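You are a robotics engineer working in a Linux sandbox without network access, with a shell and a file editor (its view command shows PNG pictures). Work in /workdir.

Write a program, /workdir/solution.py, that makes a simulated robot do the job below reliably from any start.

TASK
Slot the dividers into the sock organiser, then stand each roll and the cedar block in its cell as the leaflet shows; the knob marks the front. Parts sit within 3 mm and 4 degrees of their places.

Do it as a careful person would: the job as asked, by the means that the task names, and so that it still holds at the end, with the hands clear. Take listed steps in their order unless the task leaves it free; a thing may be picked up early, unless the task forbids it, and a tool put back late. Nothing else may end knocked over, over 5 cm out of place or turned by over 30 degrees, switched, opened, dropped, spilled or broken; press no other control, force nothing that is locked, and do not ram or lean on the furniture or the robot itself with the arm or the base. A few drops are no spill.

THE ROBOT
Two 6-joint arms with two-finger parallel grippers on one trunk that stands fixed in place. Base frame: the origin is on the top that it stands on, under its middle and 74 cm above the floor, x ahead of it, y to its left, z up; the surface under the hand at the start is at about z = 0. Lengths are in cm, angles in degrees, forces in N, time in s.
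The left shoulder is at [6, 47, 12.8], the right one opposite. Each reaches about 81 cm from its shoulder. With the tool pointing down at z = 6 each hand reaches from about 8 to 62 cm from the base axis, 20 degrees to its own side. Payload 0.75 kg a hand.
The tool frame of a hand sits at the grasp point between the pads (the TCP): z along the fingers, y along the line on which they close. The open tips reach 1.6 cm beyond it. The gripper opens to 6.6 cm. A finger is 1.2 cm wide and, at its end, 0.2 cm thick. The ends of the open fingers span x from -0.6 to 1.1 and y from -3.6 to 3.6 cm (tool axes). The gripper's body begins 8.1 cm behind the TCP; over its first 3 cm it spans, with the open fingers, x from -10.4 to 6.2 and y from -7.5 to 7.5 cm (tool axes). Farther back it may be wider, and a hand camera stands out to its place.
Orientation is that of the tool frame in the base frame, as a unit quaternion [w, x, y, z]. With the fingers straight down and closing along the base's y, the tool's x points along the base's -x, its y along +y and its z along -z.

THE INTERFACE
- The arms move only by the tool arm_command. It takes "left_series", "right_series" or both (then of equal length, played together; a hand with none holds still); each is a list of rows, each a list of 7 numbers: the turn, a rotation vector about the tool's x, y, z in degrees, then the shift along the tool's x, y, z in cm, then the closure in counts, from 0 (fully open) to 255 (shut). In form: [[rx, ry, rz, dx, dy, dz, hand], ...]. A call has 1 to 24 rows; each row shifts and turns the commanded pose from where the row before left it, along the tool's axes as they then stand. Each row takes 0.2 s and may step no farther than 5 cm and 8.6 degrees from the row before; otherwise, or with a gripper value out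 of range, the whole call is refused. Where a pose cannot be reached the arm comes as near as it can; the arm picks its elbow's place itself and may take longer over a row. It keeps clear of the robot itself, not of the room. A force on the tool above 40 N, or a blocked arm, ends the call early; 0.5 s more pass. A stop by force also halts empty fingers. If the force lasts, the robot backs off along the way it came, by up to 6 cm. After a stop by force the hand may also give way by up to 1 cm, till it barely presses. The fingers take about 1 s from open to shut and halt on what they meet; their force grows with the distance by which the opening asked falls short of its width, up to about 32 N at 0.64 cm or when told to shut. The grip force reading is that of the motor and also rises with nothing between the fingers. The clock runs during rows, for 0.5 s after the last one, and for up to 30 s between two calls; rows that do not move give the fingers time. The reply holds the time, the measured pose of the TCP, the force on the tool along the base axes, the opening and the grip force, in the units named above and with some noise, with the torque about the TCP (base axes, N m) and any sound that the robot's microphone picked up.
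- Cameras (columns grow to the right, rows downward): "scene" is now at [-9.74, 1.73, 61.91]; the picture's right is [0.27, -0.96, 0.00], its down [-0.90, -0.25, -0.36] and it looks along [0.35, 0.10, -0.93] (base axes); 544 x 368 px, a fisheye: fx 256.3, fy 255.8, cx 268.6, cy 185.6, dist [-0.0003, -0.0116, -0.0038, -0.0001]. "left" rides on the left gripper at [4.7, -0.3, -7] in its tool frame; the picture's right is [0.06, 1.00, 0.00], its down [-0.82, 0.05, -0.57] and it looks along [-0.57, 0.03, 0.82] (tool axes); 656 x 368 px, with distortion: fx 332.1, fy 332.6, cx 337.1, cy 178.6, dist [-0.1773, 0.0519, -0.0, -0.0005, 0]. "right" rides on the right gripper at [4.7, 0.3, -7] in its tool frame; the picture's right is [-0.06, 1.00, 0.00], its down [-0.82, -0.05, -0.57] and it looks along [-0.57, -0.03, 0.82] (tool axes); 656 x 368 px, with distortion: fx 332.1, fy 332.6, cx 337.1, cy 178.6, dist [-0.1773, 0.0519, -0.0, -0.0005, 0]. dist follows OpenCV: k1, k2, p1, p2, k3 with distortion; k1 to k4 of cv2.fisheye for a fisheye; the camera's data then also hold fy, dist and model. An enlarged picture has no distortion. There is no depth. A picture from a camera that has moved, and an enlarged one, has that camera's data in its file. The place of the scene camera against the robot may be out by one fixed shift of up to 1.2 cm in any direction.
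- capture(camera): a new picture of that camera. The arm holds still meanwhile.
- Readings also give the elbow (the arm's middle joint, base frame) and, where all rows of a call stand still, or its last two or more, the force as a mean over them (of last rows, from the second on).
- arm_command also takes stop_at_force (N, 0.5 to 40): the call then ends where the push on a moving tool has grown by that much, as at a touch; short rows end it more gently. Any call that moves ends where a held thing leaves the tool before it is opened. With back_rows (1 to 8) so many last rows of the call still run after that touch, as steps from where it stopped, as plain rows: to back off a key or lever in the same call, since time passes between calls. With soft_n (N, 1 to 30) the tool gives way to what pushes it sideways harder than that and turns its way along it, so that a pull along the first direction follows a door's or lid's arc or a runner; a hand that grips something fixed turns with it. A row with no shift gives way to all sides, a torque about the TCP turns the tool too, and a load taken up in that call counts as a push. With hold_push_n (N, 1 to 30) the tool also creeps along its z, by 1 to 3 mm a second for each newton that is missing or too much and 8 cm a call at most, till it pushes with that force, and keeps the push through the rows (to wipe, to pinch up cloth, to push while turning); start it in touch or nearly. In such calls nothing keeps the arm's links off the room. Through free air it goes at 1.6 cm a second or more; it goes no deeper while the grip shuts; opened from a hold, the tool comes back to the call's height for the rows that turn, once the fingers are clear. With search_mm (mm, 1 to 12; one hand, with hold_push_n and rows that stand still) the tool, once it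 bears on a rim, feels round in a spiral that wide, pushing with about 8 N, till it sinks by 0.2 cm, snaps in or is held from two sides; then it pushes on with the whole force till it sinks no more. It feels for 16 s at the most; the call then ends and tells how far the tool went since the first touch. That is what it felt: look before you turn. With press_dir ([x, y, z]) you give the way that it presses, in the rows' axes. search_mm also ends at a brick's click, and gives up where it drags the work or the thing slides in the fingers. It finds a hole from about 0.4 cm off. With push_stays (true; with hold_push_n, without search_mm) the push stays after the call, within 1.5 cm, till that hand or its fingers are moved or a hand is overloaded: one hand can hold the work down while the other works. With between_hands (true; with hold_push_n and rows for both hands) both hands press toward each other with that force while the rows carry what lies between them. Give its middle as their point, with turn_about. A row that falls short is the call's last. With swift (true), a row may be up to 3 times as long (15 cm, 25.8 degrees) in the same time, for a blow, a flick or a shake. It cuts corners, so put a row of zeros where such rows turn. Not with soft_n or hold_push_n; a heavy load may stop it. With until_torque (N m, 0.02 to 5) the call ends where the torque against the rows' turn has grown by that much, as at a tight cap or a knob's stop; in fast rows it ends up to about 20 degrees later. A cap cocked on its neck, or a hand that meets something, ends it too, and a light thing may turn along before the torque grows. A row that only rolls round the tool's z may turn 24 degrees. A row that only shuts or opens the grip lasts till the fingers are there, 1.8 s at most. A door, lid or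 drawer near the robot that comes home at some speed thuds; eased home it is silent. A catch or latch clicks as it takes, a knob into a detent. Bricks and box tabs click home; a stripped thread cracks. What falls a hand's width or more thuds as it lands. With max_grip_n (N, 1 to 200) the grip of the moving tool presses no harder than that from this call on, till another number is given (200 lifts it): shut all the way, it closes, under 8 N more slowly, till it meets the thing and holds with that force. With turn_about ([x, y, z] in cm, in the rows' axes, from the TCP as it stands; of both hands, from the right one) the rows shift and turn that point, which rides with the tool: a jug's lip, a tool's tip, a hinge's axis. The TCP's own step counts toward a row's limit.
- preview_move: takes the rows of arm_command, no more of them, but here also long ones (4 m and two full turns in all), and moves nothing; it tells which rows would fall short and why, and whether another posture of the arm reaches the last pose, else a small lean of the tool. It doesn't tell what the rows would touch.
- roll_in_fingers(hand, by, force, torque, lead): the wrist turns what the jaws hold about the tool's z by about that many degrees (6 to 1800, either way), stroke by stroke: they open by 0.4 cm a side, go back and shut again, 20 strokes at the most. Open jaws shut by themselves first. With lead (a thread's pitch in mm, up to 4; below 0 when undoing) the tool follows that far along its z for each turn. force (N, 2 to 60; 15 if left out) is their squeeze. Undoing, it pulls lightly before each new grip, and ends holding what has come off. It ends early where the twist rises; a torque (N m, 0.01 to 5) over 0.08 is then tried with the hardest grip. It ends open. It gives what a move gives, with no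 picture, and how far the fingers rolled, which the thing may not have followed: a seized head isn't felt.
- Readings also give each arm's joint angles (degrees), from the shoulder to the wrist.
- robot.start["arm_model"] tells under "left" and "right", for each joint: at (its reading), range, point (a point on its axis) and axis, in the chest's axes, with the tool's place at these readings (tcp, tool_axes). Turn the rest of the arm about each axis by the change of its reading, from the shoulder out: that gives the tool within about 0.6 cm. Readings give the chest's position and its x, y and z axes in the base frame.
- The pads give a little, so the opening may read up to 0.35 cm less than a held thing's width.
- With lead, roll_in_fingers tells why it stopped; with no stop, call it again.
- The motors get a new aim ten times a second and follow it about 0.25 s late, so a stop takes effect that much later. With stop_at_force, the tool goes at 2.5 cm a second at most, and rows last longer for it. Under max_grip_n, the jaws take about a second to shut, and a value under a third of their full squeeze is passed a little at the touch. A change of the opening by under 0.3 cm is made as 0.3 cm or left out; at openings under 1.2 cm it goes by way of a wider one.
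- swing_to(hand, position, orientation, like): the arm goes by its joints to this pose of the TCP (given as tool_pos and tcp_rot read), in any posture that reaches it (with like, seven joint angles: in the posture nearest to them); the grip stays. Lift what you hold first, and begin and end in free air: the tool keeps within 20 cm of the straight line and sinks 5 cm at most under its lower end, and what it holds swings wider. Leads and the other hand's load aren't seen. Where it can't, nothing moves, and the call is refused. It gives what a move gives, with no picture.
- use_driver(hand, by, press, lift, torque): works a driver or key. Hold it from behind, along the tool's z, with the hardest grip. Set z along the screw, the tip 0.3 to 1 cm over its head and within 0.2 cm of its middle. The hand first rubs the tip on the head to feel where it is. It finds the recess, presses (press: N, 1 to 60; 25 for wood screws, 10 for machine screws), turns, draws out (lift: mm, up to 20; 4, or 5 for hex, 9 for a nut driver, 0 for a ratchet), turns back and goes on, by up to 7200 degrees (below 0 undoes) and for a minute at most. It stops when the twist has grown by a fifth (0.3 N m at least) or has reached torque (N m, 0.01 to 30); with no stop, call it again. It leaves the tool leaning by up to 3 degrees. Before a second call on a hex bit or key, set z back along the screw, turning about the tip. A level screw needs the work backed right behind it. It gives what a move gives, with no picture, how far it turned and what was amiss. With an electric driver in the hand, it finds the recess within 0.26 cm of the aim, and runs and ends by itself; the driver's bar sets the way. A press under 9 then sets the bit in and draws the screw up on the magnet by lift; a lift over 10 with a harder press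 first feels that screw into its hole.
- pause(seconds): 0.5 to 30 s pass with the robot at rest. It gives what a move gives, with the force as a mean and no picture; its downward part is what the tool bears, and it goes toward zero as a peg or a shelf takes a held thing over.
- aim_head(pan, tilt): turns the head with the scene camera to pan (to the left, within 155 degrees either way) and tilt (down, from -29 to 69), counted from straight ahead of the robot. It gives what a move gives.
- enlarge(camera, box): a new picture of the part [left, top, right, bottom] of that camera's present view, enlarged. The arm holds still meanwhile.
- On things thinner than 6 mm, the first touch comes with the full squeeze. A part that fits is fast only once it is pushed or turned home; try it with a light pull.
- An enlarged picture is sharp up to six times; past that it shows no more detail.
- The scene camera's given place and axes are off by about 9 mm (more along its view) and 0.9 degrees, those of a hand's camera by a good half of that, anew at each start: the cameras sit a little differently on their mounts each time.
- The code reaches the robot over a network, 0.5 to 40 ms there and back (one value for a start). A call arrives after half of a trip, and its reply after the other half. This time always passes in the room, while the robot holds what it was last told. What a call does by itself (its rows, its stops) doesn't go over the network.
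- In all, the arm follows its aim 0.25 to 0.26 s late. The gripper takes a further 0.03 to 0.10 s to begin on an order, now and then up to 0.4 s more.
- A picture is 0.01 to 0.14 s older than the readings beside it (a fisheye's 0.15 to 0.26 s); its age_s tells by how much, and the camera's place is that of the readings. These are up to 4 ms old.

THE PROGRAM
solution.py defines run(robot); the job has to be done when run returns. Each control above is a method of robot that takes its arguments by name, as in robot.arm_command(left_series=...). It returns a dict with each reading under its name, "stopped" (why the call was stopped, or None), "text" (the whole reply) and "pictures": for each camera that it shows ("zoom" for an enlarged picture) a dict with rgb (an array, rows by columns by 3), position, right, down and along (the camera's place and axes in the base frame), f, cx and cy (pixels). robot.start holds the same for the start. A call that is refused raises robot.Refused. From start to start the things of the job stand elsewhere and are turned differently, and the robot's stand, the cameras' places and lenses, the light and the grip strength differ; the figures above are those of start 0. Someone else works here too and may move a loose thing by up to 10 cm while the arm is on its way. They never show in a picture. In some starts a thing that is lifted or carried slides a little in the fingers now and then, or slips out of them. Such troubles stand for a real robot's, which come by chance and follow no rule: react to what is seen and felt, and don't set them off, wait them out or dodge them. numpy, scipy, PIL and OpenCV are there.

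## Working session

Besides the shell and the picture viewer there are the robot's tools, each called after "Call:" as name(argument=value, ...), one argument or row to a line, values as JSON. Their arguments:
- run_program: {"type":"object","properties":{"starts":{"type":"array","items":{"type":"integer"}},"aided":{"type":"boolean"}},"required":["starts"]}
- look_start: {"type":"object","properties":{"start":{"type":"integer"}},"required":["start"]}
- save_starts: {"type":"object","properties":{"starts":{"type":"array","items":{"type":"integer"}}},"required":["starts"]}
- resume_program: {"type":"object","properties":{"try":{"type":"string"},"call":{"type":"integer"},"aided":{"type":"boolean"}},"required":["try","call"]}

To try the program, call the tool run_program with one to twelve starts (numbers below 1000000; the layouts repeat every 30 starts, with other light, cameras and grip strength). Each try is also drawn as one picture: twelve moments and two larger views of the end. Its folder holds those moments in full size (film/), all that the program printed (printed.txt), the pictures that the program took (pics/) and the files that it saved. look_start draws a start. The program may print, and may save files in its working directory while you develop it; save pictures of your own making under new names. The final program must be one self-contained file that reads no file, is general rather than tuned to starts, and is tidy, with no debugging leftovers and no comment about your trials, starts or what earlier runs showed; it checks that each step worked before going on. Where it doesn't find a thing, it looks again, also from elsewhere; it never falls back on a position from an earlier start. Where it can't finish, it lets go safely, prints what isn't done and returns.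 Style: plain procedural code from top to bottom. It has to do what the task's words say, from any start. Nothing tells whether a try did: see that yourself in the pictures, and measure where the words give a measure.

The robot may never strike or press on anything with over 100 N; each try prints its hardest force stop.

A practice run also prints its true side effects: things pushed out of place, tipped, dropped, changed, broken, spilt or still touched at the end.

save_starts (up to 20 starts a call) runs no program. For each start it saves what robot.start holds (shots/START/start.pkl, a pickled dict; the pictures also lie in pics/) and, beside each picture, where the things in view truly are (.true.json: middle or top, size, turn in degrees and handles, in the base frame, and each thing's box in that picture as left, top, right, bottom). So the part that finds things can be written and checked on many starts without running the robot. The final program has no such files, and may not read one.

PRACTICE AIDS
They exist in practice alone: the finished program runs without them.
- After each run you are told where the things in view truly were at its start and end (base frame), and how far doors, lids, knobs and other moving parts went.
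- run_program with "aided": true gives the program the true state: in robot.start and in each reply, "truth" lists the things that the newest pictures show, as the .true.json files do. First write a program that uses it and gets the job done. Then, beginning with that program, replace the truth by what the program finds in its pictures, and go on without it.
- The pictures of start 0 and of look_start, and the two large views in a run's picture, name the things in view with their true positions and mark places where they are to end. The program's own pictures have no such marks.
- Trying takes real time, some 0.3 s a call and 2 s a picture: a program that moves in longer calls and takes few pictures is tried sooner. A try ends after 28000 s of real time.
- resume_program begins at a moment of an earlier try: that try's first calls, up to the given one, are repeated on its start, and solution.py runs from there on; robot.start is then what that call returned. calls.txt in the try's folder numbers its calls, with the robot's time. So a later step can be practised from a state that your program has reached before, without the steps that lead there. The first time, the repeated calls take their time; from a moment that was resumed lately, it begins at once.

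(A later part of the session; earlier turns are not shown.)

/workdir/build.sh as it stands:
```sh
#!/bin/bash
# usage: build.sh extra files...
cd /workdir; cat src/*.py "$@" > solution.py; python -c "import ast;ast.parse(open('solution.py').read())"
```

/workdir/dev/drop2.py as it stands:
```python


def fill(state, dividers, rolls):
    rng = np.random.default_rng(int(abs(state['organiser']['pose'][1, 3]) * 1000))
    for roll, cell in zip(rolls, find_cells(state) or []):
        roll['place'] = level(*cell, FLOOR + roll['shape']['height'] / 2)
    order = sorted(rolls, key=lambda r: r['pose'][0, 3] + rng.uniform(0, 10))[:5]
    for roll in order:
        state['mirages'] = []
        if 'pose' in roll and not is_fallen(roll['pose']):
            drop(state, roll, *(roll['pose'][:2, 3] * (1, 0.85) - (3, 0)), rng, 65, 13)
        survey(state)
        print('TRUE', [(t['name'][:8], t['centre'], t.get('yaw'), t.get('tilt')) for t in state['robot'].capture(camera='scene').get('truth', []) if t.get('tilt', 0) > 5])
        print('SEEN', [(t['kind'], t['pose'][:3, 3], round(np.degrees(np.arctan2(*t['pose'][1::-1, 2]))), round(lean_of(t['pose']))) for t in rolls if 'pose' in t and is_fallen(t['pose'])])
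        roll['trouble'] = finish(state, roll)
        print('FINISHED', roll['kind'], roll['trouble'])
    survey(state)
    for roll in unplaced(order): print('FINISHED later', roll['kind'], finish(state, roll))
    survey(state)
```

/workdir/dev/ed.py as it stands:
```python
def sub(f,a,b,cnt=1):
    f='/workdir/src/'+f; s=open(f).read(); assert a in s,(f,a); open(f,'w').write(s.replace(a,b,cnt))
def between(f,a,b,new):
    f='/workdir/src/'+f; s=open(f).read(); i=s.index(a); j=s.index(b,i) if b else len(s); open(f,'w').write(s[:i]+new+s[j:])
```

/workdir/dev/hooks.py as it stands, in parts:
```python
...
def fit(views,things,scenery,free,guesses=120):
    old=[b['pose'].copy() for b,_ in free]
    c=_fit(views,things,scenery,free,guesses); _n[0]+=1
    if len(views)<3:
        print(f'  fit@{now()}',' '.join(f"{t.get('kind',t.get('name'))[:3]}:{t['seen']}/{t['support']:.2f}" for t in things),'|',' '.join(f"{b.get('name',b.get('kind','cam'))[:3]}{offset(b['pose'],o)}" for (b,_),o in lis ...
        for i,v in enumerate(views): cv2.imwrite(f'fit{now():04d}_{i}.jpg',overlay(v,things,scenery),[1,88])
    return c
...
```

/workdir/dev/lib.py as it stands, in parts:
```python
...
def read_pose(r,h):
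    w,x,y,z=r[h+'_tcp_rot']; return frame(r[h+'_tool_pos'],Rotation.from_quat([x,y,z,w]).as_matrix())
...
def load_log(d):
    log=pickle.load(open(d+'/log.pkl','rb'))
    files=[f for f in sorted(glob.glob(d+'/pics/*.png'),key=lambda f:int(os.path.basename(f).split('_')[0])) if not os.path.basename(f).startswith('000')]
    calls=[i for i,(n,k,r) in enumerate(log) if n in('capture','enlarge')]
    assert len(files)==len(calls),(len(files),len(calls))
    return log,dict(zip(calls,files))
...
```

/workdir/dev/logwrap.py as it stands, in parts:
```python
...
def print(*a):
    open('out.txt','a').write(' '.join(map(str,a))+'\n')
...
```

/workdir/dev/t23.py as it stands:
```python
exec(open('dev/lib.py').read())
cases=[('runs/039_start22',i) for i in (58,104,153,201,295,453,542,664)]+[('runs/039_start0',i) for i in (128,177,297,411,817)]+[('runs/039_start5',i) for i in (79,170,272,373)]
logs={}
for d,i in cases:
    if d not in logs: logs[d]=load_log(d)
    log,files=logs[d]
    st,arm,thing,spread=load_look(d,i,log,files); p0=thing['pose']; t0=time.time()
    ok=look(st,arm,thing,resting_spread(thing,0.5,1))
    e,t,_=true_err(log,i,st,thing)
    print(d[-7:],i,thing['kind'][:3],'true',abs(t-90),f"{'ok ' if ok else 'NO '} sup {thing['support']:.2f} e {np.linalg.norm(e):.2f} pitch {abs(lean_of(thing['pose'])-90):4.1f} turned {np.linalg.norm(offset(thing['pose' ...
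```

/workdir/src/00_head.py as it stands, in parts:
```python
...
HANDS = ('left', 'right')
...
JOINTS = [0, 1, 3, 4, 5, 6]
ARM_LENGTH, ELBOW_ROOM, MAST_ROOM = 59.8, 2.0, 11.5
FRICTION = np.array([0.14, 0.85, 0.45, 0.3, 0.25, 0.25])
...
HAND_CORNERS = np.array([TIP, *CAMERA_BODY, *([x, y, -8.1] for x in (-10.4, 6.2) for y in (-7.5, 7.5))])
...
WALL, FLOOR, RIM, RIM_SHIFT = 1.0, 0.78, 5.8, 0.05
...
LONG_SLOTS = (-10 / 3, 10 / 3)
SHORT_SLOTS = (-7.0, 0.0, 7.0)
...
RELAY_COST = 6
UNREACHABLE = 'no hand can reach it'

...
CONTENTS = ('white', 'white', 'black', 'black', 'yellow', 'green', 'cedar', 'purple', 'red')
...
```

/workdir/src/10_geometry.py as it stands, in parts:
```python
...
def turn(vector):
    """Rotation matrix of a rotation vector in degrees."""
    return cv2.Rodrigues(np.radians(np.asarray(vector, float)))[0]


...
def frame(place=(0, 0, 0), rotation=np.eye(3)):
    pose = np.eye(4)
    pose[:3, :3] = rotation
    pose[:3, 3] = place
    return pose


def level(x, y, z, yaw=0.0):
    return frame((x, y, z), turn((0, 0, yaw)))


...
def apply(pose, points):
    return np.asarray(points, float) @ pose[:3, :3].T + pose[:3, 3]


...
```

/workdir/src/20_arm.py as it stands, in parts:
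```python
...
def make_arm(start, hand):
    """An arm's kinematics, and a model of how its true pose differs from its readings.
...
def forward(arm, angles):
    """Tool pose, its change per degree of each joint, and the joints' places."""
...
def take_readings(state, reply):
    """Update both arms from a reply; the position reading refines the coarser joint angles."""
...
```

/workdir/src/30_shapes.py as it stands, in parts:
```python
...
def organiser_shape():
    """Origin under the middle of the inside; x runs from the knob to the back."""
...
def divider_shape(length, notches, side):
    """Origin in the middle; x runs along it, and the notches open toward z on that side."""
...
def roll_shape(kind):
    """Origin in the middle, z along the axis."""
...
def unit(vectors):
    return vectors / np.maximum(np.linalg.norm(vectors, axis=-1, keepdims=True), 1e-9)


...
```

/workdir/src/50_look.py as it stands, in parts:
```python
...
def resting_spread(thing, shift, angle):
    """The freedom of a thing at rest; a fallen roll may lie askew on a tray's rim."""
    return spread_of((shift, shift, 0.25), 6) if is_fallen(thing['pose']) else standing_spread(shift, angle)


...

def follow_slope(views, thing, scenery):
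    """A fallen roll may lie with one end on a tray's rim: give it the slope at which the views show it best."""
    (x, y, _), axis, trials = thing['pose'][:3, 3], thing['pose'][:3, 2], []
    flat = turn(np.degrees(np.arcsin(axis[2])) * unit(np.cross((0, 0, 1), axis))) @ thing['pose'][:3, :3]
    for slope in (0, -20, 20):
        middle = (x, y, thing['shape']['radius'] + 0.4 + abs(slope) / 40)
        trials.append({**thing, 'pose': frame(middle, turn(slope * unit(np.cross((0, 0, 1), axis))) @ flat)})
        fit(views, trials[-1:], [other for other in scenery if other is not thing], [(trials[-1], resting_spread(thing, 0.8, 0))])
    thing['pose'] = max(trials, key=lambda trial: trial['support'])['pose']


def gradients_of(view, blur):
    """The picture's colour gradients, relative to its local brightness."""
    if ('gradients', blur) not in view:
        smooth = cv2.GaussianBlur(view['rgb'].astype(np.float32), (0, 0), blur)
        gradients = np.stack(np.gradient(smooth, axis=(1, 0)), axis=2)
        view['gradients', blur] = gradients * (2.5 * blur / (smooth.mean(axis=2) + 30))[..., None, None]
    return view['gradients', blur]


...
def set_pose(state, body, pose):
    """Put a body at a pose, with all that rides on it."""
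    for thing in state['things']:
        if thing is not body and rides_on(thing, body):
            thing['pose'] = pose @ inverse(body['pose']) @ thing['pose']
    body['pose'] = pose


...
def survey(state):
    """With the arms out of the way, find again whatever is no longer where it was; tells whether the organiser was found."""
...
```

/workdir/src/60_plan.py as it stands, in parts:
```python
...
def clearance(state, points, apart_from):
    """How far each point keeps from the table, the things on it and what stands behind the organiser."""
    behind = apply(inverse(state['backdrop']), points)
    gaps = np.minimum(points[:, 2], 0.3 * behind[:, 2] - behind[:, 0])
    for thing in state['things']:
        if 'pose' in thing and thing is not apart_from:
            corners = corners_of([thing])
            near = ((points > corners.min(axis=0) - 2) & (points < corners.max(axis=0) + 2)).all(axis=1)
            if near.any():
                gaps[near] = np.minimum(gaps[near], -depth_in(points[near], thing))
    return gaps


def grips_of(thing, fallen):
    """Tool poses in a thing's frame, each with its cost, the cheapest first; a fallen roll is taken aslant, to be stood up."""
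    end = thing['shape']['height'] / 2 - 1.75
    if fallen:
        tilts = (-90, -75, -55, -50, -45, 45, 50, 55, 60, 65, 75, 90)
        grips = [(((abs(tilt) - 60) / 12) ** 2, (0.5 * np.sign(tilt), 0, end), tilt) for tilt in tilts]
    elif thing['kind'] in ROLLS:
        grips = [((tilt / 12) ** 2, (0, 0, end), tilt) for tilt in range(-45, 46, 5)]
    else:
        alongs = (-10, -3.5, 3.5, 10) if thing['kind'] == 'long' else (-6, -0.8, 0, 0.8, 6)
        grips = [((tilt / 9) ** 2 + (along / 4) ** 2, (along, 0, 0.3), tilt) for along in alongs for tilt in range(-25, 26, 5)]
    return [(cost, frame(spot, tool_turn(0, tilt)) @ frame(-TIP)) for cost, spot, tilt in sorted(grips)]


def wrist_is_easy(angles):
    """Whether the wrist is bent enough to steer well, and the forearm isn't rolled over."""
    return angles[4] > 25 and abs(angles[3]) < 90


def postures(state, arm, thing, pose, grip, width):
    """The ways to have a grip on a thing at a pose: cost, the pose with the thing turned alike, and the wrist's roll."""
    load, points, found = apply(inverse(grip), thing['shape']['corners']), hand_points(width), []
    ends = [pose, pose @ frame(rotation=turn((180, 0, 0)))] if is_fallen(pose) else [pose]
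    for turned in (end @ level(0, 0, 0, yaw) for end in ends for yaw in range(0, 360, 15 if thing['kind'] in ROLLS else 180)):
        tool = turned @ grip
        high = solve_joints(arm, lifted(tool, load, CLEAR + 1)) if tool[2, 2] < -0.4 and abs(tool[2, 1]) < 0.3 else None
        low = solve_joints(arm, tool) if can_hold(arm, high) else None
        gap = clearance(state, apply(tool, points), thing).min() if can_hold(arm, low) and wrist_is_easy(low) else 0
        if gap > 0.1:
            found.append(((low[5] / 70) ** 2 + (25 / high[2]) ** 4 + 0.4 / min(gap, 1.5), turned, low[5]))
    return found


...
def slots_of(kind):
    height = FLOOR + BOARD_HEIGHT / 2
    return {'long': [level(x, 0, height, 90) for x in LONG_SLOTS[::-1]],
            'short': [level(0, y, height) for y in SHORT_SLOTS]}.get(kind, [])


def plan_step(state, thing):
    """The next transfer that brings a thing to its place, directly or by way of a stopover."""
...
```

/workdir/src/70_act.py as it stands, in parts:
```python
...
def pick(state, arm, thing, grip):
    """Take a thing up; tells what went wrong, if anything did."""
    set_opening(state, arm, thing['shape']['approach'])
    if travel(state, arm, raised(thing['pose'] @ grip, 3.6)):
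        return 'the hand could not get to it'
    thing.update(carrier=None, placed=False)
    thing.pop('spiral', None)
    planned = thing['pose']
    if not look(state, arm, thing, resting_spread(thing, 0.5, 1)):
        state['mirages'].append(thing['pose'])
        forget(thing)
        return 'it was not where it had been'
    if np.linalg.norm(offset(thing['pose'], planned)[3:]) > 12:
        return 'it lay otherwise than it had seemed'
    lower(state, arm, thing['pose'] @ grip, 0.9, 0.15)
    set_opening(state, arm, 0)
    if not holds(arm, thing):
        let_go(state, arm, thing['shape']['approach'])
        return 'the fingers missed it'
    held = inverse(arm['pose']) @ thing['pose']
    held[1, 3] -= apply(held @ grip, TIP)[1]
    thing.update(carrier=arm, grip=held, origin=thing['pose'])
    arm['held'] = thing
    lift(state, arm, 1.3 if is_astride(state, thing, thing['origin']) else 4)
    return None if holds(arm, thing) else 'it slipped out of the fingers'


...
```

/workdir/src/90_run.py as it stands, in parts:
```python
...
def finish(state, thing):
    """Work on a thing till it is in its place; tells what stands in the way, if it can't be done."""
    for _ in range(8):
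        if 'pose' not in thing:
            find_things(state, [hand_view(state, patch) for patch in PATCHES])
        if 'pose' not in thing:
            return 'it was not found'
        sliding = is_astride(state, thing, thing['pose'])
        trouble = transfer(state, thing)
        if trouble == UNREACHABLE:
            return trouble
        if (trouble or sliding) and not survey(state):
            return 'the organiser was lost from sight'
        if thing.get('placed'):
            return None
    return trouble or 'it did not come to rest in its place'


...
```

```bash
cd /workdir && python3 - <<'EOF'
exec(open('dev/lib.py').read())
log,files=load_log('runs/040_start5')
for i in list(range(183,191))+list(range(238,246)):
    n,k,r=log[i]; h='right' if i<200 else 'left'
    print(i,n,len(k.get(h+'_series',[])),r.get(h+'_tool_pos'),r.get(h+'_gripper_width'),r.get(h+'_gripper_force'),r.get(h+'_ft_force'),r.get('stopped'))
EOF
grep -A14 "===== 178\|===== 230" runs/040_start5/out.txt | grep "^look\|lowered" | cut -c1-150; grep -A12 "===== 549" runs/040_start22/out.txt | grep "^look\|lowered" | cut -c1-150;  grep -A8 "===== 52 \|===== 67 " runs/040_start0/out.txt | grep "^look\|lowered" | cut -c1-150; ls runs/040_start5/fit018* runs/040_start5/fit023* runs/040_start22/fit055* runs/040_start0/fit005*
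```

```text
183 arm_command 2 [22.89, -32.57, 6.74] 6.59 0.1 [0.1, -0.4, 4.0] None
184 arm_command 2 [22.85, -32.7, 5.84] 6.59 0.1 [1.3, -0.4, 5.3] None
185 arm_command 2 [22.83, -32.76, 5.02] 6.59 0.1 [0.9, 1.0, 4.5] None
186 arm_command 2 [22.91, -32.61, 4.45] 6.59 0.0 [-0.5, -1.3, 14.0] None
187 arm_command 1 [22.73, -32.5, 4.34] 4.94 32.7 [-1.3, -0.7, 8.7] None
188 arm_command 6 [23.0, -32.6, 8.44] 4.94 32.9 [0.8, 0.0, -7.5] None
189 arm_command 24 [23.11, -31.65, 14.64] 0.0 25.8 [2.3, 0.4, 1.2] stopped in row 6 (right hand): the held thing left the tool; the commanded pose is now the measured one
190 arm_command 1 [23.11, -31.65, 14.64] 5.76 0.0 [1.1, 1.0, 0.4] None
238 arm_command 2 [18.51, -17.01, 5.87] 6.59 0.1 [0.5, -2.3, 4.2] None
239 arm_command 2 [18.42, -16.98, 4.92] 6.59 0.0 [-0.2, -0.7, 4.4] None
240 arm_command 2 [18.35, -16.88, 4.08] 6.59 0.0 [0.6, -2.4, 4.2] None
241 arm_command 2 [18.35, -16.87, 3.29] 6.59 0.1 [0.4, -1.9, 4.3] None
242 arm_command 1 [18.43, -16.87, 3.18] 4.94 32.7 [-0.3, 7.9, 2.3] None
243 arm_command 7 [18.44, -17.08, 6.69] 4.94 32.6 [0.3, -7.4, -7.6] None
244 arm_command 24 [18.53, -15.77, 13.54] 0.0 18.3 [-0.6, 3.0, -0.9] stopped in row 5 (left hand): the held thing left the tool; the commanded pose is now the measured one
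245 arm_command 1 [18.43, -15.75, 13.5] 5.76 0.0 [-0.9, 7.9, -1.7] None
look 182 purple est [-17.65 -33.41   3.25] lean 77.2 err [-0.08  0.09  0.15] tilt 102 sup 0.49 
  lowered 187 [ 0.16  0.09  0.26  0.88 -0.41  0.94] [-0.5 -1.3 14. ]
look 237 purple est [-19.02 -21.65   2.56] lean 89.6 err [-0.04  0.05 -0.04] tilt 90 sup 0.45 
  lowered 242 [-0.08  0.   -0.05 -0.01  0.18 -0.12] [ 0.4 -1.9  4.3]
look 554 white est [-12.36 -39.95   3.43] lean 79.7 err [0.01 0.05 0.13] tilt 82 sup 0.81 
  lowered 557 [-0.09  0.06  2.45 -0.08  0.14 -0.02] [-0.4 -0.7  6.1]
look 56 yellow est [-17.12 -38.62   3.31] lean 76.0 err [-0.05  0.18  0.11] tilt 104 sup 0.82 
  lowered 57 [-0.08  0.13  3.42 -0.25 -0.31  0.37] [ 1.  -1.6  5. ]
look 71 yellow est [-16.97 -38.13   3.32] lean 75.8 err [-0.09  0.07  0.12] tilt 104 sup 0.81 
  lowered 73 [ 0.    0.05  2.39  0.06 -0.13  0.28] [0.8 0.  4.3]
runs/040_start0/fit0056_0.jpg
runs/040_start0/fit0056_1.jpg
runs/040_start22/fit0554_0.jpg
runs/040_start22/fit0554_1.jpg
runs/040_start5/fit0182_0.jpg
runs/040_start5/fit0182_1.jpg
runs/040_start5/fit0230_0.jpg
runs/040_start5/fit0230_1.jpg
runs/040_start5/fit0237_0.jpg
runs/040_start5/fit0237_1.jpg
```

```bash
cd /workdir && python3 - <<'EOF'
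import pickle,glob
for d in sorted(glob.glob('runs/040*')):
    log=pickle.load(open(d+'/log.pkl','rb'))
    for i,(n,k,r) in enumerate(log):
        for l in r.get('text','').split('\n'):
            if 'out of reach' in l:
                h='right' if 'right' in l[:8] else 'left'
                print(d[5:],i,l[55:190],r[h+'_joint angles'],r[h+'_tool_pos'],r[h+'_elbow'])
print(log[0][2]['arm_model']['right']['range'])
EOF
```

```text
040_start0 56 an: row 1 (row 1: the arm would meet the robot's body; short by 0.8 cm and 0.0 degrees) [8.5, -20.5, 0.0, 145.3, 24.1, 75.4, 17.7] [18.44, -37.17, 8.49] [1.1, -47.71, 43.01]
040_start0 72 an: row 1 (row 1: the arm would meet the robot's body; short by 0.5 cm and 0.0 degrees) [9.7, -18.1, 0.0, 145.8, 24.7, 72.5, 17.6] [18.71, -36.76, 7.46] [2.41, -47.64, 43.2]
040_start22 556 an: row 1 (row 1: the arm would meet the robot's body; short by 0.7 cm and 0.0 degrees) [-10.6, -36.9, 0.0, 160.4, 39.9, 47.9, 59.0] [24.11, -40.73, 6.92] [-7.0, -44.6, 40.38]
[[-175.0, 175.0], [-104.0, 70.0], [0.0, 0.0], [2.0, 178.0], [-175.0, 175.0], [-105.0, 126.0], [-175.0, 175.0]]
```

```bash
cd /workdir && python3 - <<'EOF'
exec(open('dev/lib.py').read())
for d in sorted(glob.glob('runs/031*'))[:5]+sorted(glob.glob('runs/040*')):
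    log=pickle.load(open(d+'/log.pkl','rb')); R=[]
    arms={h:make_arm(log[0][2],h) for h in HANDS}
    for i,(n,k,r) in enumerate(log):
        for h in HANDS:
            if h+'_series' in k:
                a=np.array(r[h+'_joint angles'])[JOINTS]; pose,_,J=forward(arms[h],a)
                R.append((a[2],np.linalg.norm(J[4]-J[1]),np.hypot(*(J[4]-J[1])[:2]),np.hypot(*(apply(pose,(-2,0,-10))-J[1])[:2]),'out of reach' in r['text'],i))
    R=np.array(R); print(d,'max elbow',R[:,0].max(),'min d',R[:,1:4].min(0))
    if R[:,0].max()>135: print(R[np.argsort(-R[:,0])[:9]])
print(arms['right']['points'])
EOF
```

```text
runs/031_start100 max elbow 150.0 min d [21.34 16.32 18.08]
[[150.    21.34  16.59  18.24   0.   565.  ]
 [150.    21.34  16.59  18.23   0.   564.  ]
 [149.1   21.78  16.42  18.08   0.   563.  ]
 [147.7   22.47  18.58  23.87   0.   301.  ]
 [147.7   22.47  16.59  18.19   0.   562.  ]
 [147.7   22.47  18.56  23.83   0.   300.  ]
 [147.    22.82  18.49  23.76   0.   299.  ]
 [146.3   23.16  16.61  18.22   0.   561.  ]
 [145.6   23.5   18.64  23.89   0.   298.  ]]
runs/031_start103 max elbow 143.7 min d [24.41 20.97 26.05]
[[143.7   24.41  21.31  27.6    0.   298.  ]
 [143.6   24.46  21.34  27.62   0.   297.  ]
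 [142.8   24.85  21.43  27.69   0.   296.  ]
 [141.8   25.33  21.43  27.71   0.   295.  ]
 [141.    25.71  21.35  27.64   0.   294.  ]
 [139.7   26.33  21.33  27.51   0.   290.  ]
 [139.7   26.33  21.41  27.57   0.   293.  ]
 [139.6   26.38  20.97  27.28   0.   299.  ]
 [136.    28.08  24.62  28.01   0.   476.  ]]
runs/031_start42 max elbow 135.6 min d [28.27 24.6  26.06]
[[135.6   28.27  25.55  26.96   0.   129.  ]
 [135.6   28.27  25.61  26.97   0.   130.  ]
 [135.    28.55  25.45  26.91   0.   128.  ]
 [134.6   28.74  24.78  26.21   0.   607.  ]
 [134.6   28.74  24.86  26.25   0.   608.  ]
 [134.1   28.97  25.44  26.84   0.   127.  ]
 [133.7   29.16  24.71  26.15   0.   606.  ]
 [133.    29.48  25.48  26.9    0.   126.  ]
 [132.6   29.67  24.74  26.2    0.   605.  ]]
runs/031_start43 max elbow 133.2 min d [29.4  25.85 26.81]
runs/031_start44 max elbow 145.6 min d [23.5  18.2  18.85]
[[145.6   23.5   18.44  18.93   0.   460.  ]
 [145.6   23.5   18.41  18.92   0.   459.  ]
 [144.5   24.03  18.38  18.85   0.   458.  ]
 [144.    24.28  19.87  24.23   0.   325.  ]
 [143.9   24.32  19.83  24.25   0.   324.  ]
 [143.2   24.66  18.38  18.87   0.   457.  ]
 [142.9   24.81  19.92  24.29   0.   323.  ]
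 [142.1   25.19  18.41  18.86   0.   456.  ]
 [141.8   25.34  19.88  24.31   0.   322.  ]]
runs/040_start0 max elbow 145.9 min d [23.36 19.71 18.62]
[[145.9   23.36  20.11  19.05   0.    74.  ]
 [145.8   23.41  20.08  19.03   1.    72.  ]
 [145.7   23.45  20.13  19.1    0.    73.  ]
 [145.6   23.5   19.93  18.88   0.    71.  ]
 [145.4   23.6   19.81  18.63   0.    58.  ]
 [145.4   23.6   19.81  18.64   0.    57.  ]
 [145.3   23.65  19.71  18.64   1.    56.  ]
 [145.2   23.7   19.72  18.62   0.    53.  ]
 [144.7   23.94  19.75  18.83   0.    68.  ]]
runs/040_start13 max elbow 144.2 min d [24.18 23.24 25.33]
[[144.2   24.18  23.41  25.52   0.   253.  ]
 [144.2   24.18  23.4   25.5    0.   252.  ]
 [141.7   25.39  23.25  25.34   0.   254.  ]
 [133.4   29.3   23.24  25.33   0.   255.  ]
 [132.3   29.81  26.11  26.91   0.   158.  ]
 [132.2   29.85  26.09  26.96   0.   157.  ]
 [131.3   30.27  23.98  25.76   0.   251.  ]
 [130.9   30.45  26.21  27.01   0.   156.  ]
 [130.1   30.81  26.19  26.99   0.   155.  ]]
runs/040_start22 max elbow 160.4 min d [16.11 11.56 14.77]
[[160.4   16.11  11.76  14.83   1.   556.  ]
 [160.4   16.11  11.84  14.9    0.   558.  ]
 [160.1   16.26  11.75  14.82   0.   555.  ]
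 [160.1   16.26  11.81  15.06   0.   557.  ]
 [159.1   16.77  14.73  17.57   0.   580.  ]
 [159.    16.82  14.8   17.64   0.   579.  ]
 [158.7   16.98  11.89  14.97   0.   554.  ]
 [158.4   17.13  14.85  17.67   0.   578.  ]
 [158.3   17.18  11.86  14.91   0.   551.  ]]
runs/040_start5 max elbow 140.3 min d [26.06 23.23 25.43]
[[140.3   26.06  23.28  27.81   0.   592.  ]
 [140.2   26.1   23.29  27.81   0.   591.  ]
 [139.7   26.34  23.28  27.79   0.   590.  ]
 [138.8   26.77  23.27  27.8    0.   589.  ]
 [137.6   27.34  23.38  27.86   0.   588.  ]
 [136.3   27.95  23.54  27.92   0.   585.  ]
 [136.    28.09  26.32  25.65   0.   187.  ]
 [135.7   28.23  26.41  25.75   0.   186.  ]
 [135.6   28.28  23.32  27.87   0.   593.  ]]
[[  6.   -47.02   8.01]
 [  6.   -47.02  12.81]
 [ 11.03 -42.92  42.7 ]
 [ 26.52 -30.28  42.95]
 [ 34.27 -23.96  43.07]
 [ 34.17 -24.06  32.6 ]]
```

```bash
cd /workdir && python3 - <<'EOF'
exec(open('dev/lib.py').read())
R=[]
for d in sorted(glob.glob('runs/03[16789]*'))+sorted(glob.glob('runs/040*')):
    log=pickle.load(open(d+'/log.pkl','rb'))
    for i,(n,k,r) in enumerate(log):
        for h in HANDS:
            if h+'_series' in k:
                P=apply(read_pose(r,h),HAND_CORNERS)
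                sh=np.array([6,47 if h=='left' else -47])
                dist=np.hypot(*(P[:,:2]-sh).T); j=np.argmin(dist); m=np.argmin(P[:,0]+P[:,2])
                R.append((d[5:],i,"body" in r['text'],dist[j].round(1),P[j].round(1),P[m].round(1)))
print('flagged'); 
for r in R:
    if r[2] and r[1] not in range(336,345): print(r)
print('nearest shoulder')
seen=set()
for r in sorted(R,key=lambda r:r[3])[:400]:
    if (r[0],r[1]//15) not in seen and len(seen)<10: seen.add((r[0],r[1]//15)); print(r)
print('lowest back'); seen=set()
for r in sorted(R,key=lambda r:r[5][0]+r[5][2])[:400]:
    if (r[0],r[1]//15) not in seen and len(seen)<10: seen.add((r[0],r[1]//15)); print(r)
EOF
```

```text
flagged
('039_start0', 331, True, np.float64(29.5), array([ 10.1, -17.8,  15.9]), array([-0.3, -6.4,  9.9]))
('039_start0', 335, True, np.float64(29.8), array([ 10.3, -17.6,  15.9]), array([-0.3, -6.3,  9.9]))
('039_start0', 457, True, np.float64(31.0), array([  6.6, -16. ,   9.5]), array([ 0.7, -7.6,  6.2]))
('039_start0', 461, True, np.float64(31.0), array([  6.6, -16.1,   9.5]), array([ 0.7, -7.6,  6.2]))
('040_start0', 56, True, np.float64(7.4), array([ 13.2, -45.2,  16.8]), array([ 17.6, -36.5,   7.1]))
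('040_start0', 72, True, np.float64(7.8), array([ 13.5, -44.7,  15.8]), array([ 17.9, -36.1,   6.1]))
('040_start22', 556, True, np.float64(9.9), array([ 14.3, -52.3,   6.9]), array([ 14.3, -52.3,   6.9]))
nearest shoulder
('040_start0', 53, False, np.float64(7.4), array([ 13.2, -45.2,  16.9]), array([ 17.6, -36.5,   7.2]))
('040_start0', 68, False, np.float64(7.6), array([ 13.2, -44.8,  17.1]), array([ 17.8, -36.1,   7.5]))
('040_start0', 75, False, np.float64(7.8), array([ 13.5, -44.8,  19.6]), array([ 17.9, -36. ,  10. ]))
('031_start44', 453, False, np.float64(8.3), array([ 13.5, -43.5,  19.9]), array([ 22.2, -41.7,   9.5]))
('031_start100', 563, False, np.float64(8.8), array([ 14.7, -46. ,  13.8]), array([ 14.7, -46. ,  13.8]))
('040_start22', 550, False, np.float64(9.5), array([ 14. , -52. ,  10.8]), array([ 14. , -52. ,  10.8]))
('040_start22', 555, False, np.float64(9.9), array([ 14.3, -52.4,   7.2]), array([ 14.3, -52.4,   7.2]))
('036_start0', 89, False, np.float64(10.4), array([ 14.1, -40.4,  22. ]), array([ 22. , -36.9,  12.3]))
('040_start22', 312, False, np.float64(11.5), array([ 17.4, -48.3,  14.2]), array([ 20.1, -40.8,   3. ]))
('040_start22', 570, False, np.float64(11.6), array([ 16.3, -52.4,   9. ]), array([ 16.3, -52.4,   9. ]))
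lowest back
('039_start5', 87, False, np.float64(11.9), array([  5.2, -35.1,  11.1]), array([ -3.5, -25.7,   0.5]))
('040_start0', 200, False, np.float64(23.2), array([ 10.4, -24.3,   9.8]), array([  0.4, -16.1,  -0.7]))
('040_start0', 225, False, np.float64(23.3), array([ 10.4, -24.2,   9.9]), array([  0.5, -16. ,  -0.6]))
('040_start0', 224, False, np.float64(23.2), array([ 10.4, -24.2,  10.3]), array([  0.5, -16.1,  -0.2]))
('039_start0', 201, False, np.float64(32.9), array([ 12.9, -14.8,   0.9]), array([ 0.7, -6.1,  2.1]))
('037_start13', 43, False, np.float64(28.6), array([  7.3, -18.5,   8.2]), array([  1.9, -12.3,   1.2]))
('040_start0', 194, False, np.float64(23.2), array([ 10.5, -24.3,  13.3]), array([  0.4, -16.1,   2.8]))
('040_start0', 177, False, np.float64(22.7), array([ 10.8, -24.8,  13.5]), array([ -0.1, -17.2,   3.5]))
('040_start0', 112, False, np.float64(23.1), array([ 11. , -24.4,  13.5]), array([ -0.1, -16.9,   3.7]))
('040_start0', 138, False, np.float64(23.0), array([ 10.8, -24.5,  13.8]), array([ -0. , -17. ,   3.7]))
```

```bash
cd /workdir && python3 - <<'EOF'
import cv2,glob
fs=sorted(glob.glob('runs/040_start0/film/*'))
print(fs)
a=cv2.imread(fs[1]); print(a.shape)
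cv2.imwrite('view/a.png',a)
EOF
```

```text
['runs/040_start0/film/00_0s.png', 'runs/040_start0/film/01_64s.png', 'runs/040_start0/film/02_138s.png', 'runs/040_start0/film/03_202s.png', 'runs/040_start0/film/04_293s.png', 'runs/040_start0/film/05_472s.png', 'runs/040_start0/film/06_526s.png', 'runs/040_start0/film/07_643s.png', 'runs/040_start0/film/08_726s.png', 'runs/040_start0/film/09_820s.png', 'runs/040_start0/film/10_1047s.png', 'runs/040_start0/film/11_1073s.png']
(400, 640, 3)
```

View /workdir/view/a.png

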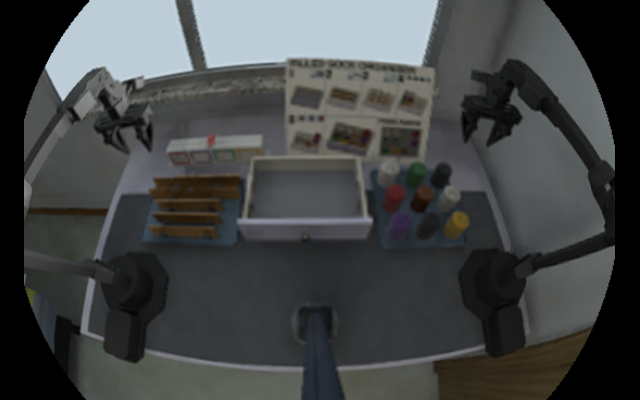

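```bash
cd /workdir && for d in runs/*; do if [ -f $d/out.txt ]; then awk -v d=$d '/^=====/{k=$3} /left the tool/{print d, $2, k} /slipped out/{print d,"slipped",k}' $d/out.txt; fi; done; ls -d runs/0[12]* runs/03[013]* | wc -l; ls runs/033_start112; grep -c . runs/033_start112/calls.txt; grep -v " s [a-z_]*$" runs/033_start112/calls.txt | head
```

```text
runs/027_start35 428 black
runs/027_start35 slipped black
runs/027_start38 277 white
runs/031_start45 688 cedar
runs/039_start0 slipped red
runs/039_start5 411 yellow
runs/039_start5 slipped yellow
runs/040_start5 189 purple
runs/040_start5 244 purple
64
calls.txt
film
film.png
pics
printed.txt
solution.py
887
```

```bash
cd /workdir && cat > /tmp/e5.py <<'EOF'
exec(open('/workdir/dev/ed.py').read())
between('50_look.py','def follow_slope','def gradients_of','''def follow_slope(views, thing, scenery):
    """A fallen roll may lie with one end on a tray's rim: give it the slope at which the views show it best."""
    (x, y, _), axis, trials = thing['pose'][:3, 3], thing['pose'][:3, 2], []
    for slope in (0, -11, 11, -22, 22):
        tip = turn((np.degrees(np.arcsin(axis[2])) + slope) * unit(np.cross((0, 0, 1), axis)))
        trial = {**thing, 'pose': frame((x, y, thing['shape']['radius'] + 0.3 + abs(slope) / 30), tip @ thing['pose'][:3, :3])}
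        fit(views, [trial], [other for other in scenery if other is not thing], [(trial, resting_spread(thing, 0.8, 0))])
        trials.append((trial['support'] - 0.03 * bool(slope), trial['pose']))
    thing['pose'] = max(trials, key=lambda trial: trial[0])[1]


''')
sub('00_head.py',"ARM_LENGTH, ELBOW_ROOM, MAST_ROOM = 59.8, 2.0, 11.5","ARM_LENGTH, ELBOW_ROOM, MAST_ROOM, SHOULDER_ROOM = 59.8, 2.0, 11.5, 9.0")
sub('00_head.py',"UNREACHABLE = 'no hand can reach it'","UNREACHABLE, MISJUDGED = 'no hand can reach it', 'it lay otherwise than it had seemed'")
sub('70_act.py',"return 'it lay otherwise than it had seemed'","return MISJUDGED")
sub('90_run.py',"if (trouble or sliding) and not survey(state):","if (trouble or sliding) and trouble != MISJUDGED and not survey(state):")
sub('60_plan.py','''    """How far each point keeps from the table, the things on it and what stands behind the organiser."""
''','''    """How far each point keeps from the table, the things on it, the shoulders and what stands behind the organiser."""
''')
sub('60_plan.py','''    for thing in state['things']:
        if 'pose' in thing and thing is not apart_from:
''','''    for shoulder in (state[hand]['points'][1] for hand in HANDS):
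        gaps = np.minimum(gaps, np.linalg.norm(np.maximum(points - shoulder, (-np.inf, -np.inf, 0)), axis=1) - SHOULDER_ROOM)
    for thing in state['things']:
        if 'pose' in thing and thing is not apart_from:
''')
sub('60_plan.py',"(0.5 * np.sign(tilt), 0, end), tilt)","(0.6 * np.sign(tilt), 0, end - 0.4), tilt)")
between('60_plan.py','def wrist_is_easy','def postures','''def is_easy(angles):
    """Whether the elbow isn't folded up, the forearm isn't rolled over, and the wrist is bent enough to steer well."""
    return angles[2] < 155 and abs(angles[3]) < 90 and angles[4] > 25


''')
sub('60_plan.py',"wrist_is_easy(low)","is_easy(low)")
EOF
python3 /tmp/e5.py; python3 dev/t23.py; cat dev/plan1.py | head -40; ls shots
```

```text
start22 58 bla true 24 ok  sup 0.33 e 0.62 pitch  4.3 turned 5.1 0.4s
start22 104 bla true 25 ok  sup 0.42 e 0.56 pitch 15.2 turned 13.9 0.4s
start22 153 bla true 23 ok  sup 0.36 e 0.65 pitch  4.5 turned 1.8 0.4s
start22 201 bla true 23 ok  sup 0.42 e 0.30 pitch 12.9 turned 13.3 0.4s
start22 295 yel true 0 ok  sup 0.76 e 0.18 pitch  0.6 turned 1.0 0.4s
start22 453 pur true 0 ok  sup 0.47 e 0.10 pitch  0.2 turned 0.5 0.3s
start22 542 whi true 0 ok  sup 0.62 e 0.07 pitch  1.1 turned 2.2 0.4s
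start22 664 red true 0 ok  sup 0.73 e 0.12 pitch  0.0 turned 0.6 0.6s
_start0 128 pur true 17 ok  sup 0.32 e 0.10 pitch 17.3 turned 15.2 0.5s
_start0 177 yel true 0 ok  sup 0.83 e 0.11 pitch  0.8 turned 3.8 0.3s
_start0 297 red true 0 ok  sup 0.83 e 0.09 pitch  0.2 turned 2.1 0.6s
_start0 411 ced true 0 ok  sup 0.90 e 0.15 pitch  0.2 turned 0.5 0.6s
_start0 817 pur true 17 ok  sup 0.41 e 0.34 pitch 20.2 turned 1.8 0.5s
_start5 79 pur true 0 ok  sup 0.55 e 0.35 pitch  0.6 turned 3.6 0.3s
_start5 170 bla true 20 ok  sup 0.52 e 0.16 pitch 18.7 turned 19.5 0.3s
_start5 272 whi true 0 ok  sup 0.75 e 0.15 pitch  0.3 turned 2.0 0.5s
_start5 373 yel true 0 ok  sup 0.88 e 0.11 pitch  0.2 turned 2.4 0.4s
exec(open('dev/lib.py').read())
import json
LAY=[('green',-1,10.5),('yellow',-1,3.5),('black',0,10.5),('black',0,3.5),('white',1,10.5),('white',1,3.5),('cedar',-1,-3.5),('purple',0,-10.5),('red',1,-10.5)][::-1]
LAY=LAY[3:]+LAY[:3]
for i in map(int,sys.argv[1:]):
    s=pickle.load(open(f'shots/{i}/start.pkl','rb'))
    T=json.load(open(glob.glob(f'shots/{i}/pics/*scene.true.json')[0]))['things']
    o=[t for t in T if t['name']=='sock organiser'][0]; ox,oy=o['centre'][0]+1.2,o['centre'][1]
    state={h:make_arm(s,h) for h in HANDS}; take_readings(state,s)
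    state['organiser']=org={'kind':'organiser','shape':organiser_shape(),'pose':level(ox,oy,0)}
    state['backdrop']=org['pose']@level(12.5,0,0)
    th=[{'kind':'long','shape':divider_shape(27.8,SHORT_SLOTS,1),'pose':level(ox+6-4*k,oy+33,2.9,-90),'place':slots_of('long')[k]} for k in range(2)]
    th+=[{'kind':'short','shape':divider_shape(19.8,LONG_SLOTS,-1),'pose':level(ox-2-4*k,oy+33,2.9,-90),'place':slots_of('short')[k]} for k in range(3)]
    pm=np.random.default_rng(i).permutation(9)
    for (k,r,y),j in zip(LAY,pm):
        sh=roll_shape(**ROLLS[k]); th.append({'kind':k,'shape':sh,'pose':level(ox-2.2+8.2*(j//3-1),oy-31+8.2*(j%3-1),.4+sh['height']/2),'place':level(r*20/3,y,FLOOR+sh['height']/2)})
    state['things']=[org]+th
    print('start',i,ox,oy); t0=time.time()
    for t in th:
        out=f"{t['kind']:6} {t['pose'][:2,3].round()}"
        for _ in range(3):
            p=plan_step(state,t)
            if p is None: out+=' NONE'; t['pose']=org['pose']@t['place']; break
            g=p['grip']; out+=f" | {p['arm']['name'][0]} c{p['cost']:.1f} al{apply(g,TIP)[0]:.1f} ti{np.degrees(np.arctan2(g[0,2],-g[2,2])):.0f} yaw{yaw_of(p['start']):.0f}>{yaw_of(p['goal']):.0f} {p['goal'][:2,3].round()}"
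            t['pose']=p['goal']
            if np.linalg.norm((org['pose']@t['place']-p['goal'])[:3,3])<.1: break
        print(out)
    print(time.time()-t0)
0
1
10
11
12
13
14
15
16
17
18
19
2
20
21
22
23
24
25
26
27
28
29
3
4
5
6
7
8
9
```

```bash
cd /workdir && cat > dev/plan2.py <<'EOF'
import glob,pickle,sys,json,time
for _f in sorted(glob.glob(sys.argv[1]+'/*.py')): exec(compile(open(_f).read(),_f,'exec'))
CELL={'white':[(1,10.5),(1,3.5)],'black':[(0,10.5),(0,3.5)],'green':[(-1,10.5)],'yellow':[(-1,3.5)],'cedar':[(-1,-3.5)],'purple':[(0,-10.5)],'red':[(1,-10.5)]}
seen=set()
for i in range(30):
    s=pickle.load(open(f'shots/{i}/start.pkl','rb'))
    T=json.load(open(glob.glob(f'shots/{i}/pics/*scene.true.json')[0]))['things']
    o=[t for t in T if t['name']=='sock organiser'][0]; ox,oy=o['centre'][0]+1.175,o['centre'][1]
    D=[t for t in T if 'divider' in t['name'] and 'tray' not in t['name']]
    key=(round(ox),round(oy),tuple(round(t['centre'][0]) for t in D))
    if key in seen: continue
    seen.add(key)
    state={h:make_arm(s,h) for h in HANDS}; take_readings(state,s)
    state['organiser']=org={'kind':'organiser','shape':organiser_shape(),'pose':level(ox,oy,0)}
    state['backdrop']=org['pose']@level(12.5,0,0)
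    x0,y0=D[0]['centre'][:2]
    th=[{'kind':'long','shape':divider_shape(27.8,SHORT_SLOTS,1),'pose':level(x0-4*k,y0,2.9,-90),'place':slots_of('long')[k]} for k in range(2)]
    th+=[{'kind':'short','shape':divider_shape(19.8,LONG_SLOTS,-1),'pose':level(x0-8-4*k,y0,2.9,-90),'place':slots_of('short')[k]} for k in range(3)]
    spots={'white':[(0,-1),(1,1)],'black':[(-1,0),(1,-1)],'green':[(1,0)],'yellow':[(-1,-1)],'red':[(0,1)],'purple':[(-1,1)],'cedar':[(0,0)]}
    for k in dict.fromkeys(CONTENTS):
        for (r,y),(a,b) in zip(CELL[k],spots[k]):
            sh=roll_shape(k); th.append({'kind':k,'shape':sh,'pose':level(ox-2.175+8.2*a,oy-31+8.2*b,.4+sh['height']/2),'place':level(r*20/3,y,FLOOR+sh['height']/2)})
    state['things']=[org]+th; out=f'{i:2d} {ox:.0f} {oy:.0f} '
    for t in th:
        out+=' '+t['kind'][:1]
        for _ in range(3):
            p=plan_step(state,t)
            if p is None: out+='NONE'; t['pose']=org['pose']@t['place']; break
            out+=f"{p['arm']['name'][0].upper()}{p['cost']:.1f}"; t['pose']=p['goal']
            if np.linalg.norm((org['pose']@t['place']-p['goal'])[:3,3])<.1: break
    print(out,flush=True)
EOF
(python3 dev/plan2.py old/src_033 > /tmp/p_old.txt &  python3 dev/plan2.py src > /tmp/p_new.txt; wait); wc -l /tmp/p_*.txt; grep -c NONE /tmp/p_*.txt; diff /tmp/p_old.txt /tmp/p_new.txt | head -40
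```

```text
  12 /tmp/p_new.txt
  12 /tmp/p_old.txt
  24 total
/tmp/p_new.txt:0
/tmp/p_old.txt:0
2c2
<  1 32 -2  lL2.8 lL2.5 sL11.1R2.0 sL3.4 sL3.2 wR8.3 wR2.9 bR9.4L1.1 bR1.6 yR3.7 gR8.5L1.5 cR1.6 pR0.8 rR1.6
---
>  1 32 -2  lL2.8 lL2.5 sL11.1R2.0 sL3.4 sL3.2 wR8.3 wR2.9 bR9.4L1.1 bR1.6 yR4.1 gR8.5L1.5 cR1.6 pR0.8 rR1.6
```

```bash
cd /workdir && ./build.sh dev/logwrap.py dev/hooks.py dev/drop.py dev/drop2.py; cat > dev/sum4.py <<'EOF'
import sys,glob,re
for d in sorted(glob.glob('runs/'+sys.argv[1]+'*')):
    print('##',d); line=''
    for l in open(d+'/out.txt'):
        w=l.split()
        if l.startswith('DROP'): line=f'{w[2]}@{w[1]}:'
        elif l.startswith('TRUE'): line+=' true '+' '.join(f'{m[0]},{m[1]},t{m[2]}' for m in re.findall(r"\[([-\d.]+), ([-\d.]+), [-\d.]+\], [-\d.]+, (\d+)",l) if 5<int(m[2])<170)
        elif l.startswith('====='): line+=f'\n      {w[1]} {w[2][:3]} '+' '.join(w[3:5]+w[6:7])
        elif l.startswith('RESULT'): line+=' -> '+re.sub(r' \w+ est \[.*\] lean',' lean',' '.join(w[2:]))[:95]
        elif l.startswith(('STOP','SOUND')): line+=' '+l.strip()[:70]
        elif l.startswith(('LOOKFAIL','PUT_B','HAND_V','NO')): line+=' '+w[0]
        elif l.startswith('FINISHED'): print('  ',line,'\n  ',l.strip()); line=''
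EOF
```

```text
(no output)
```

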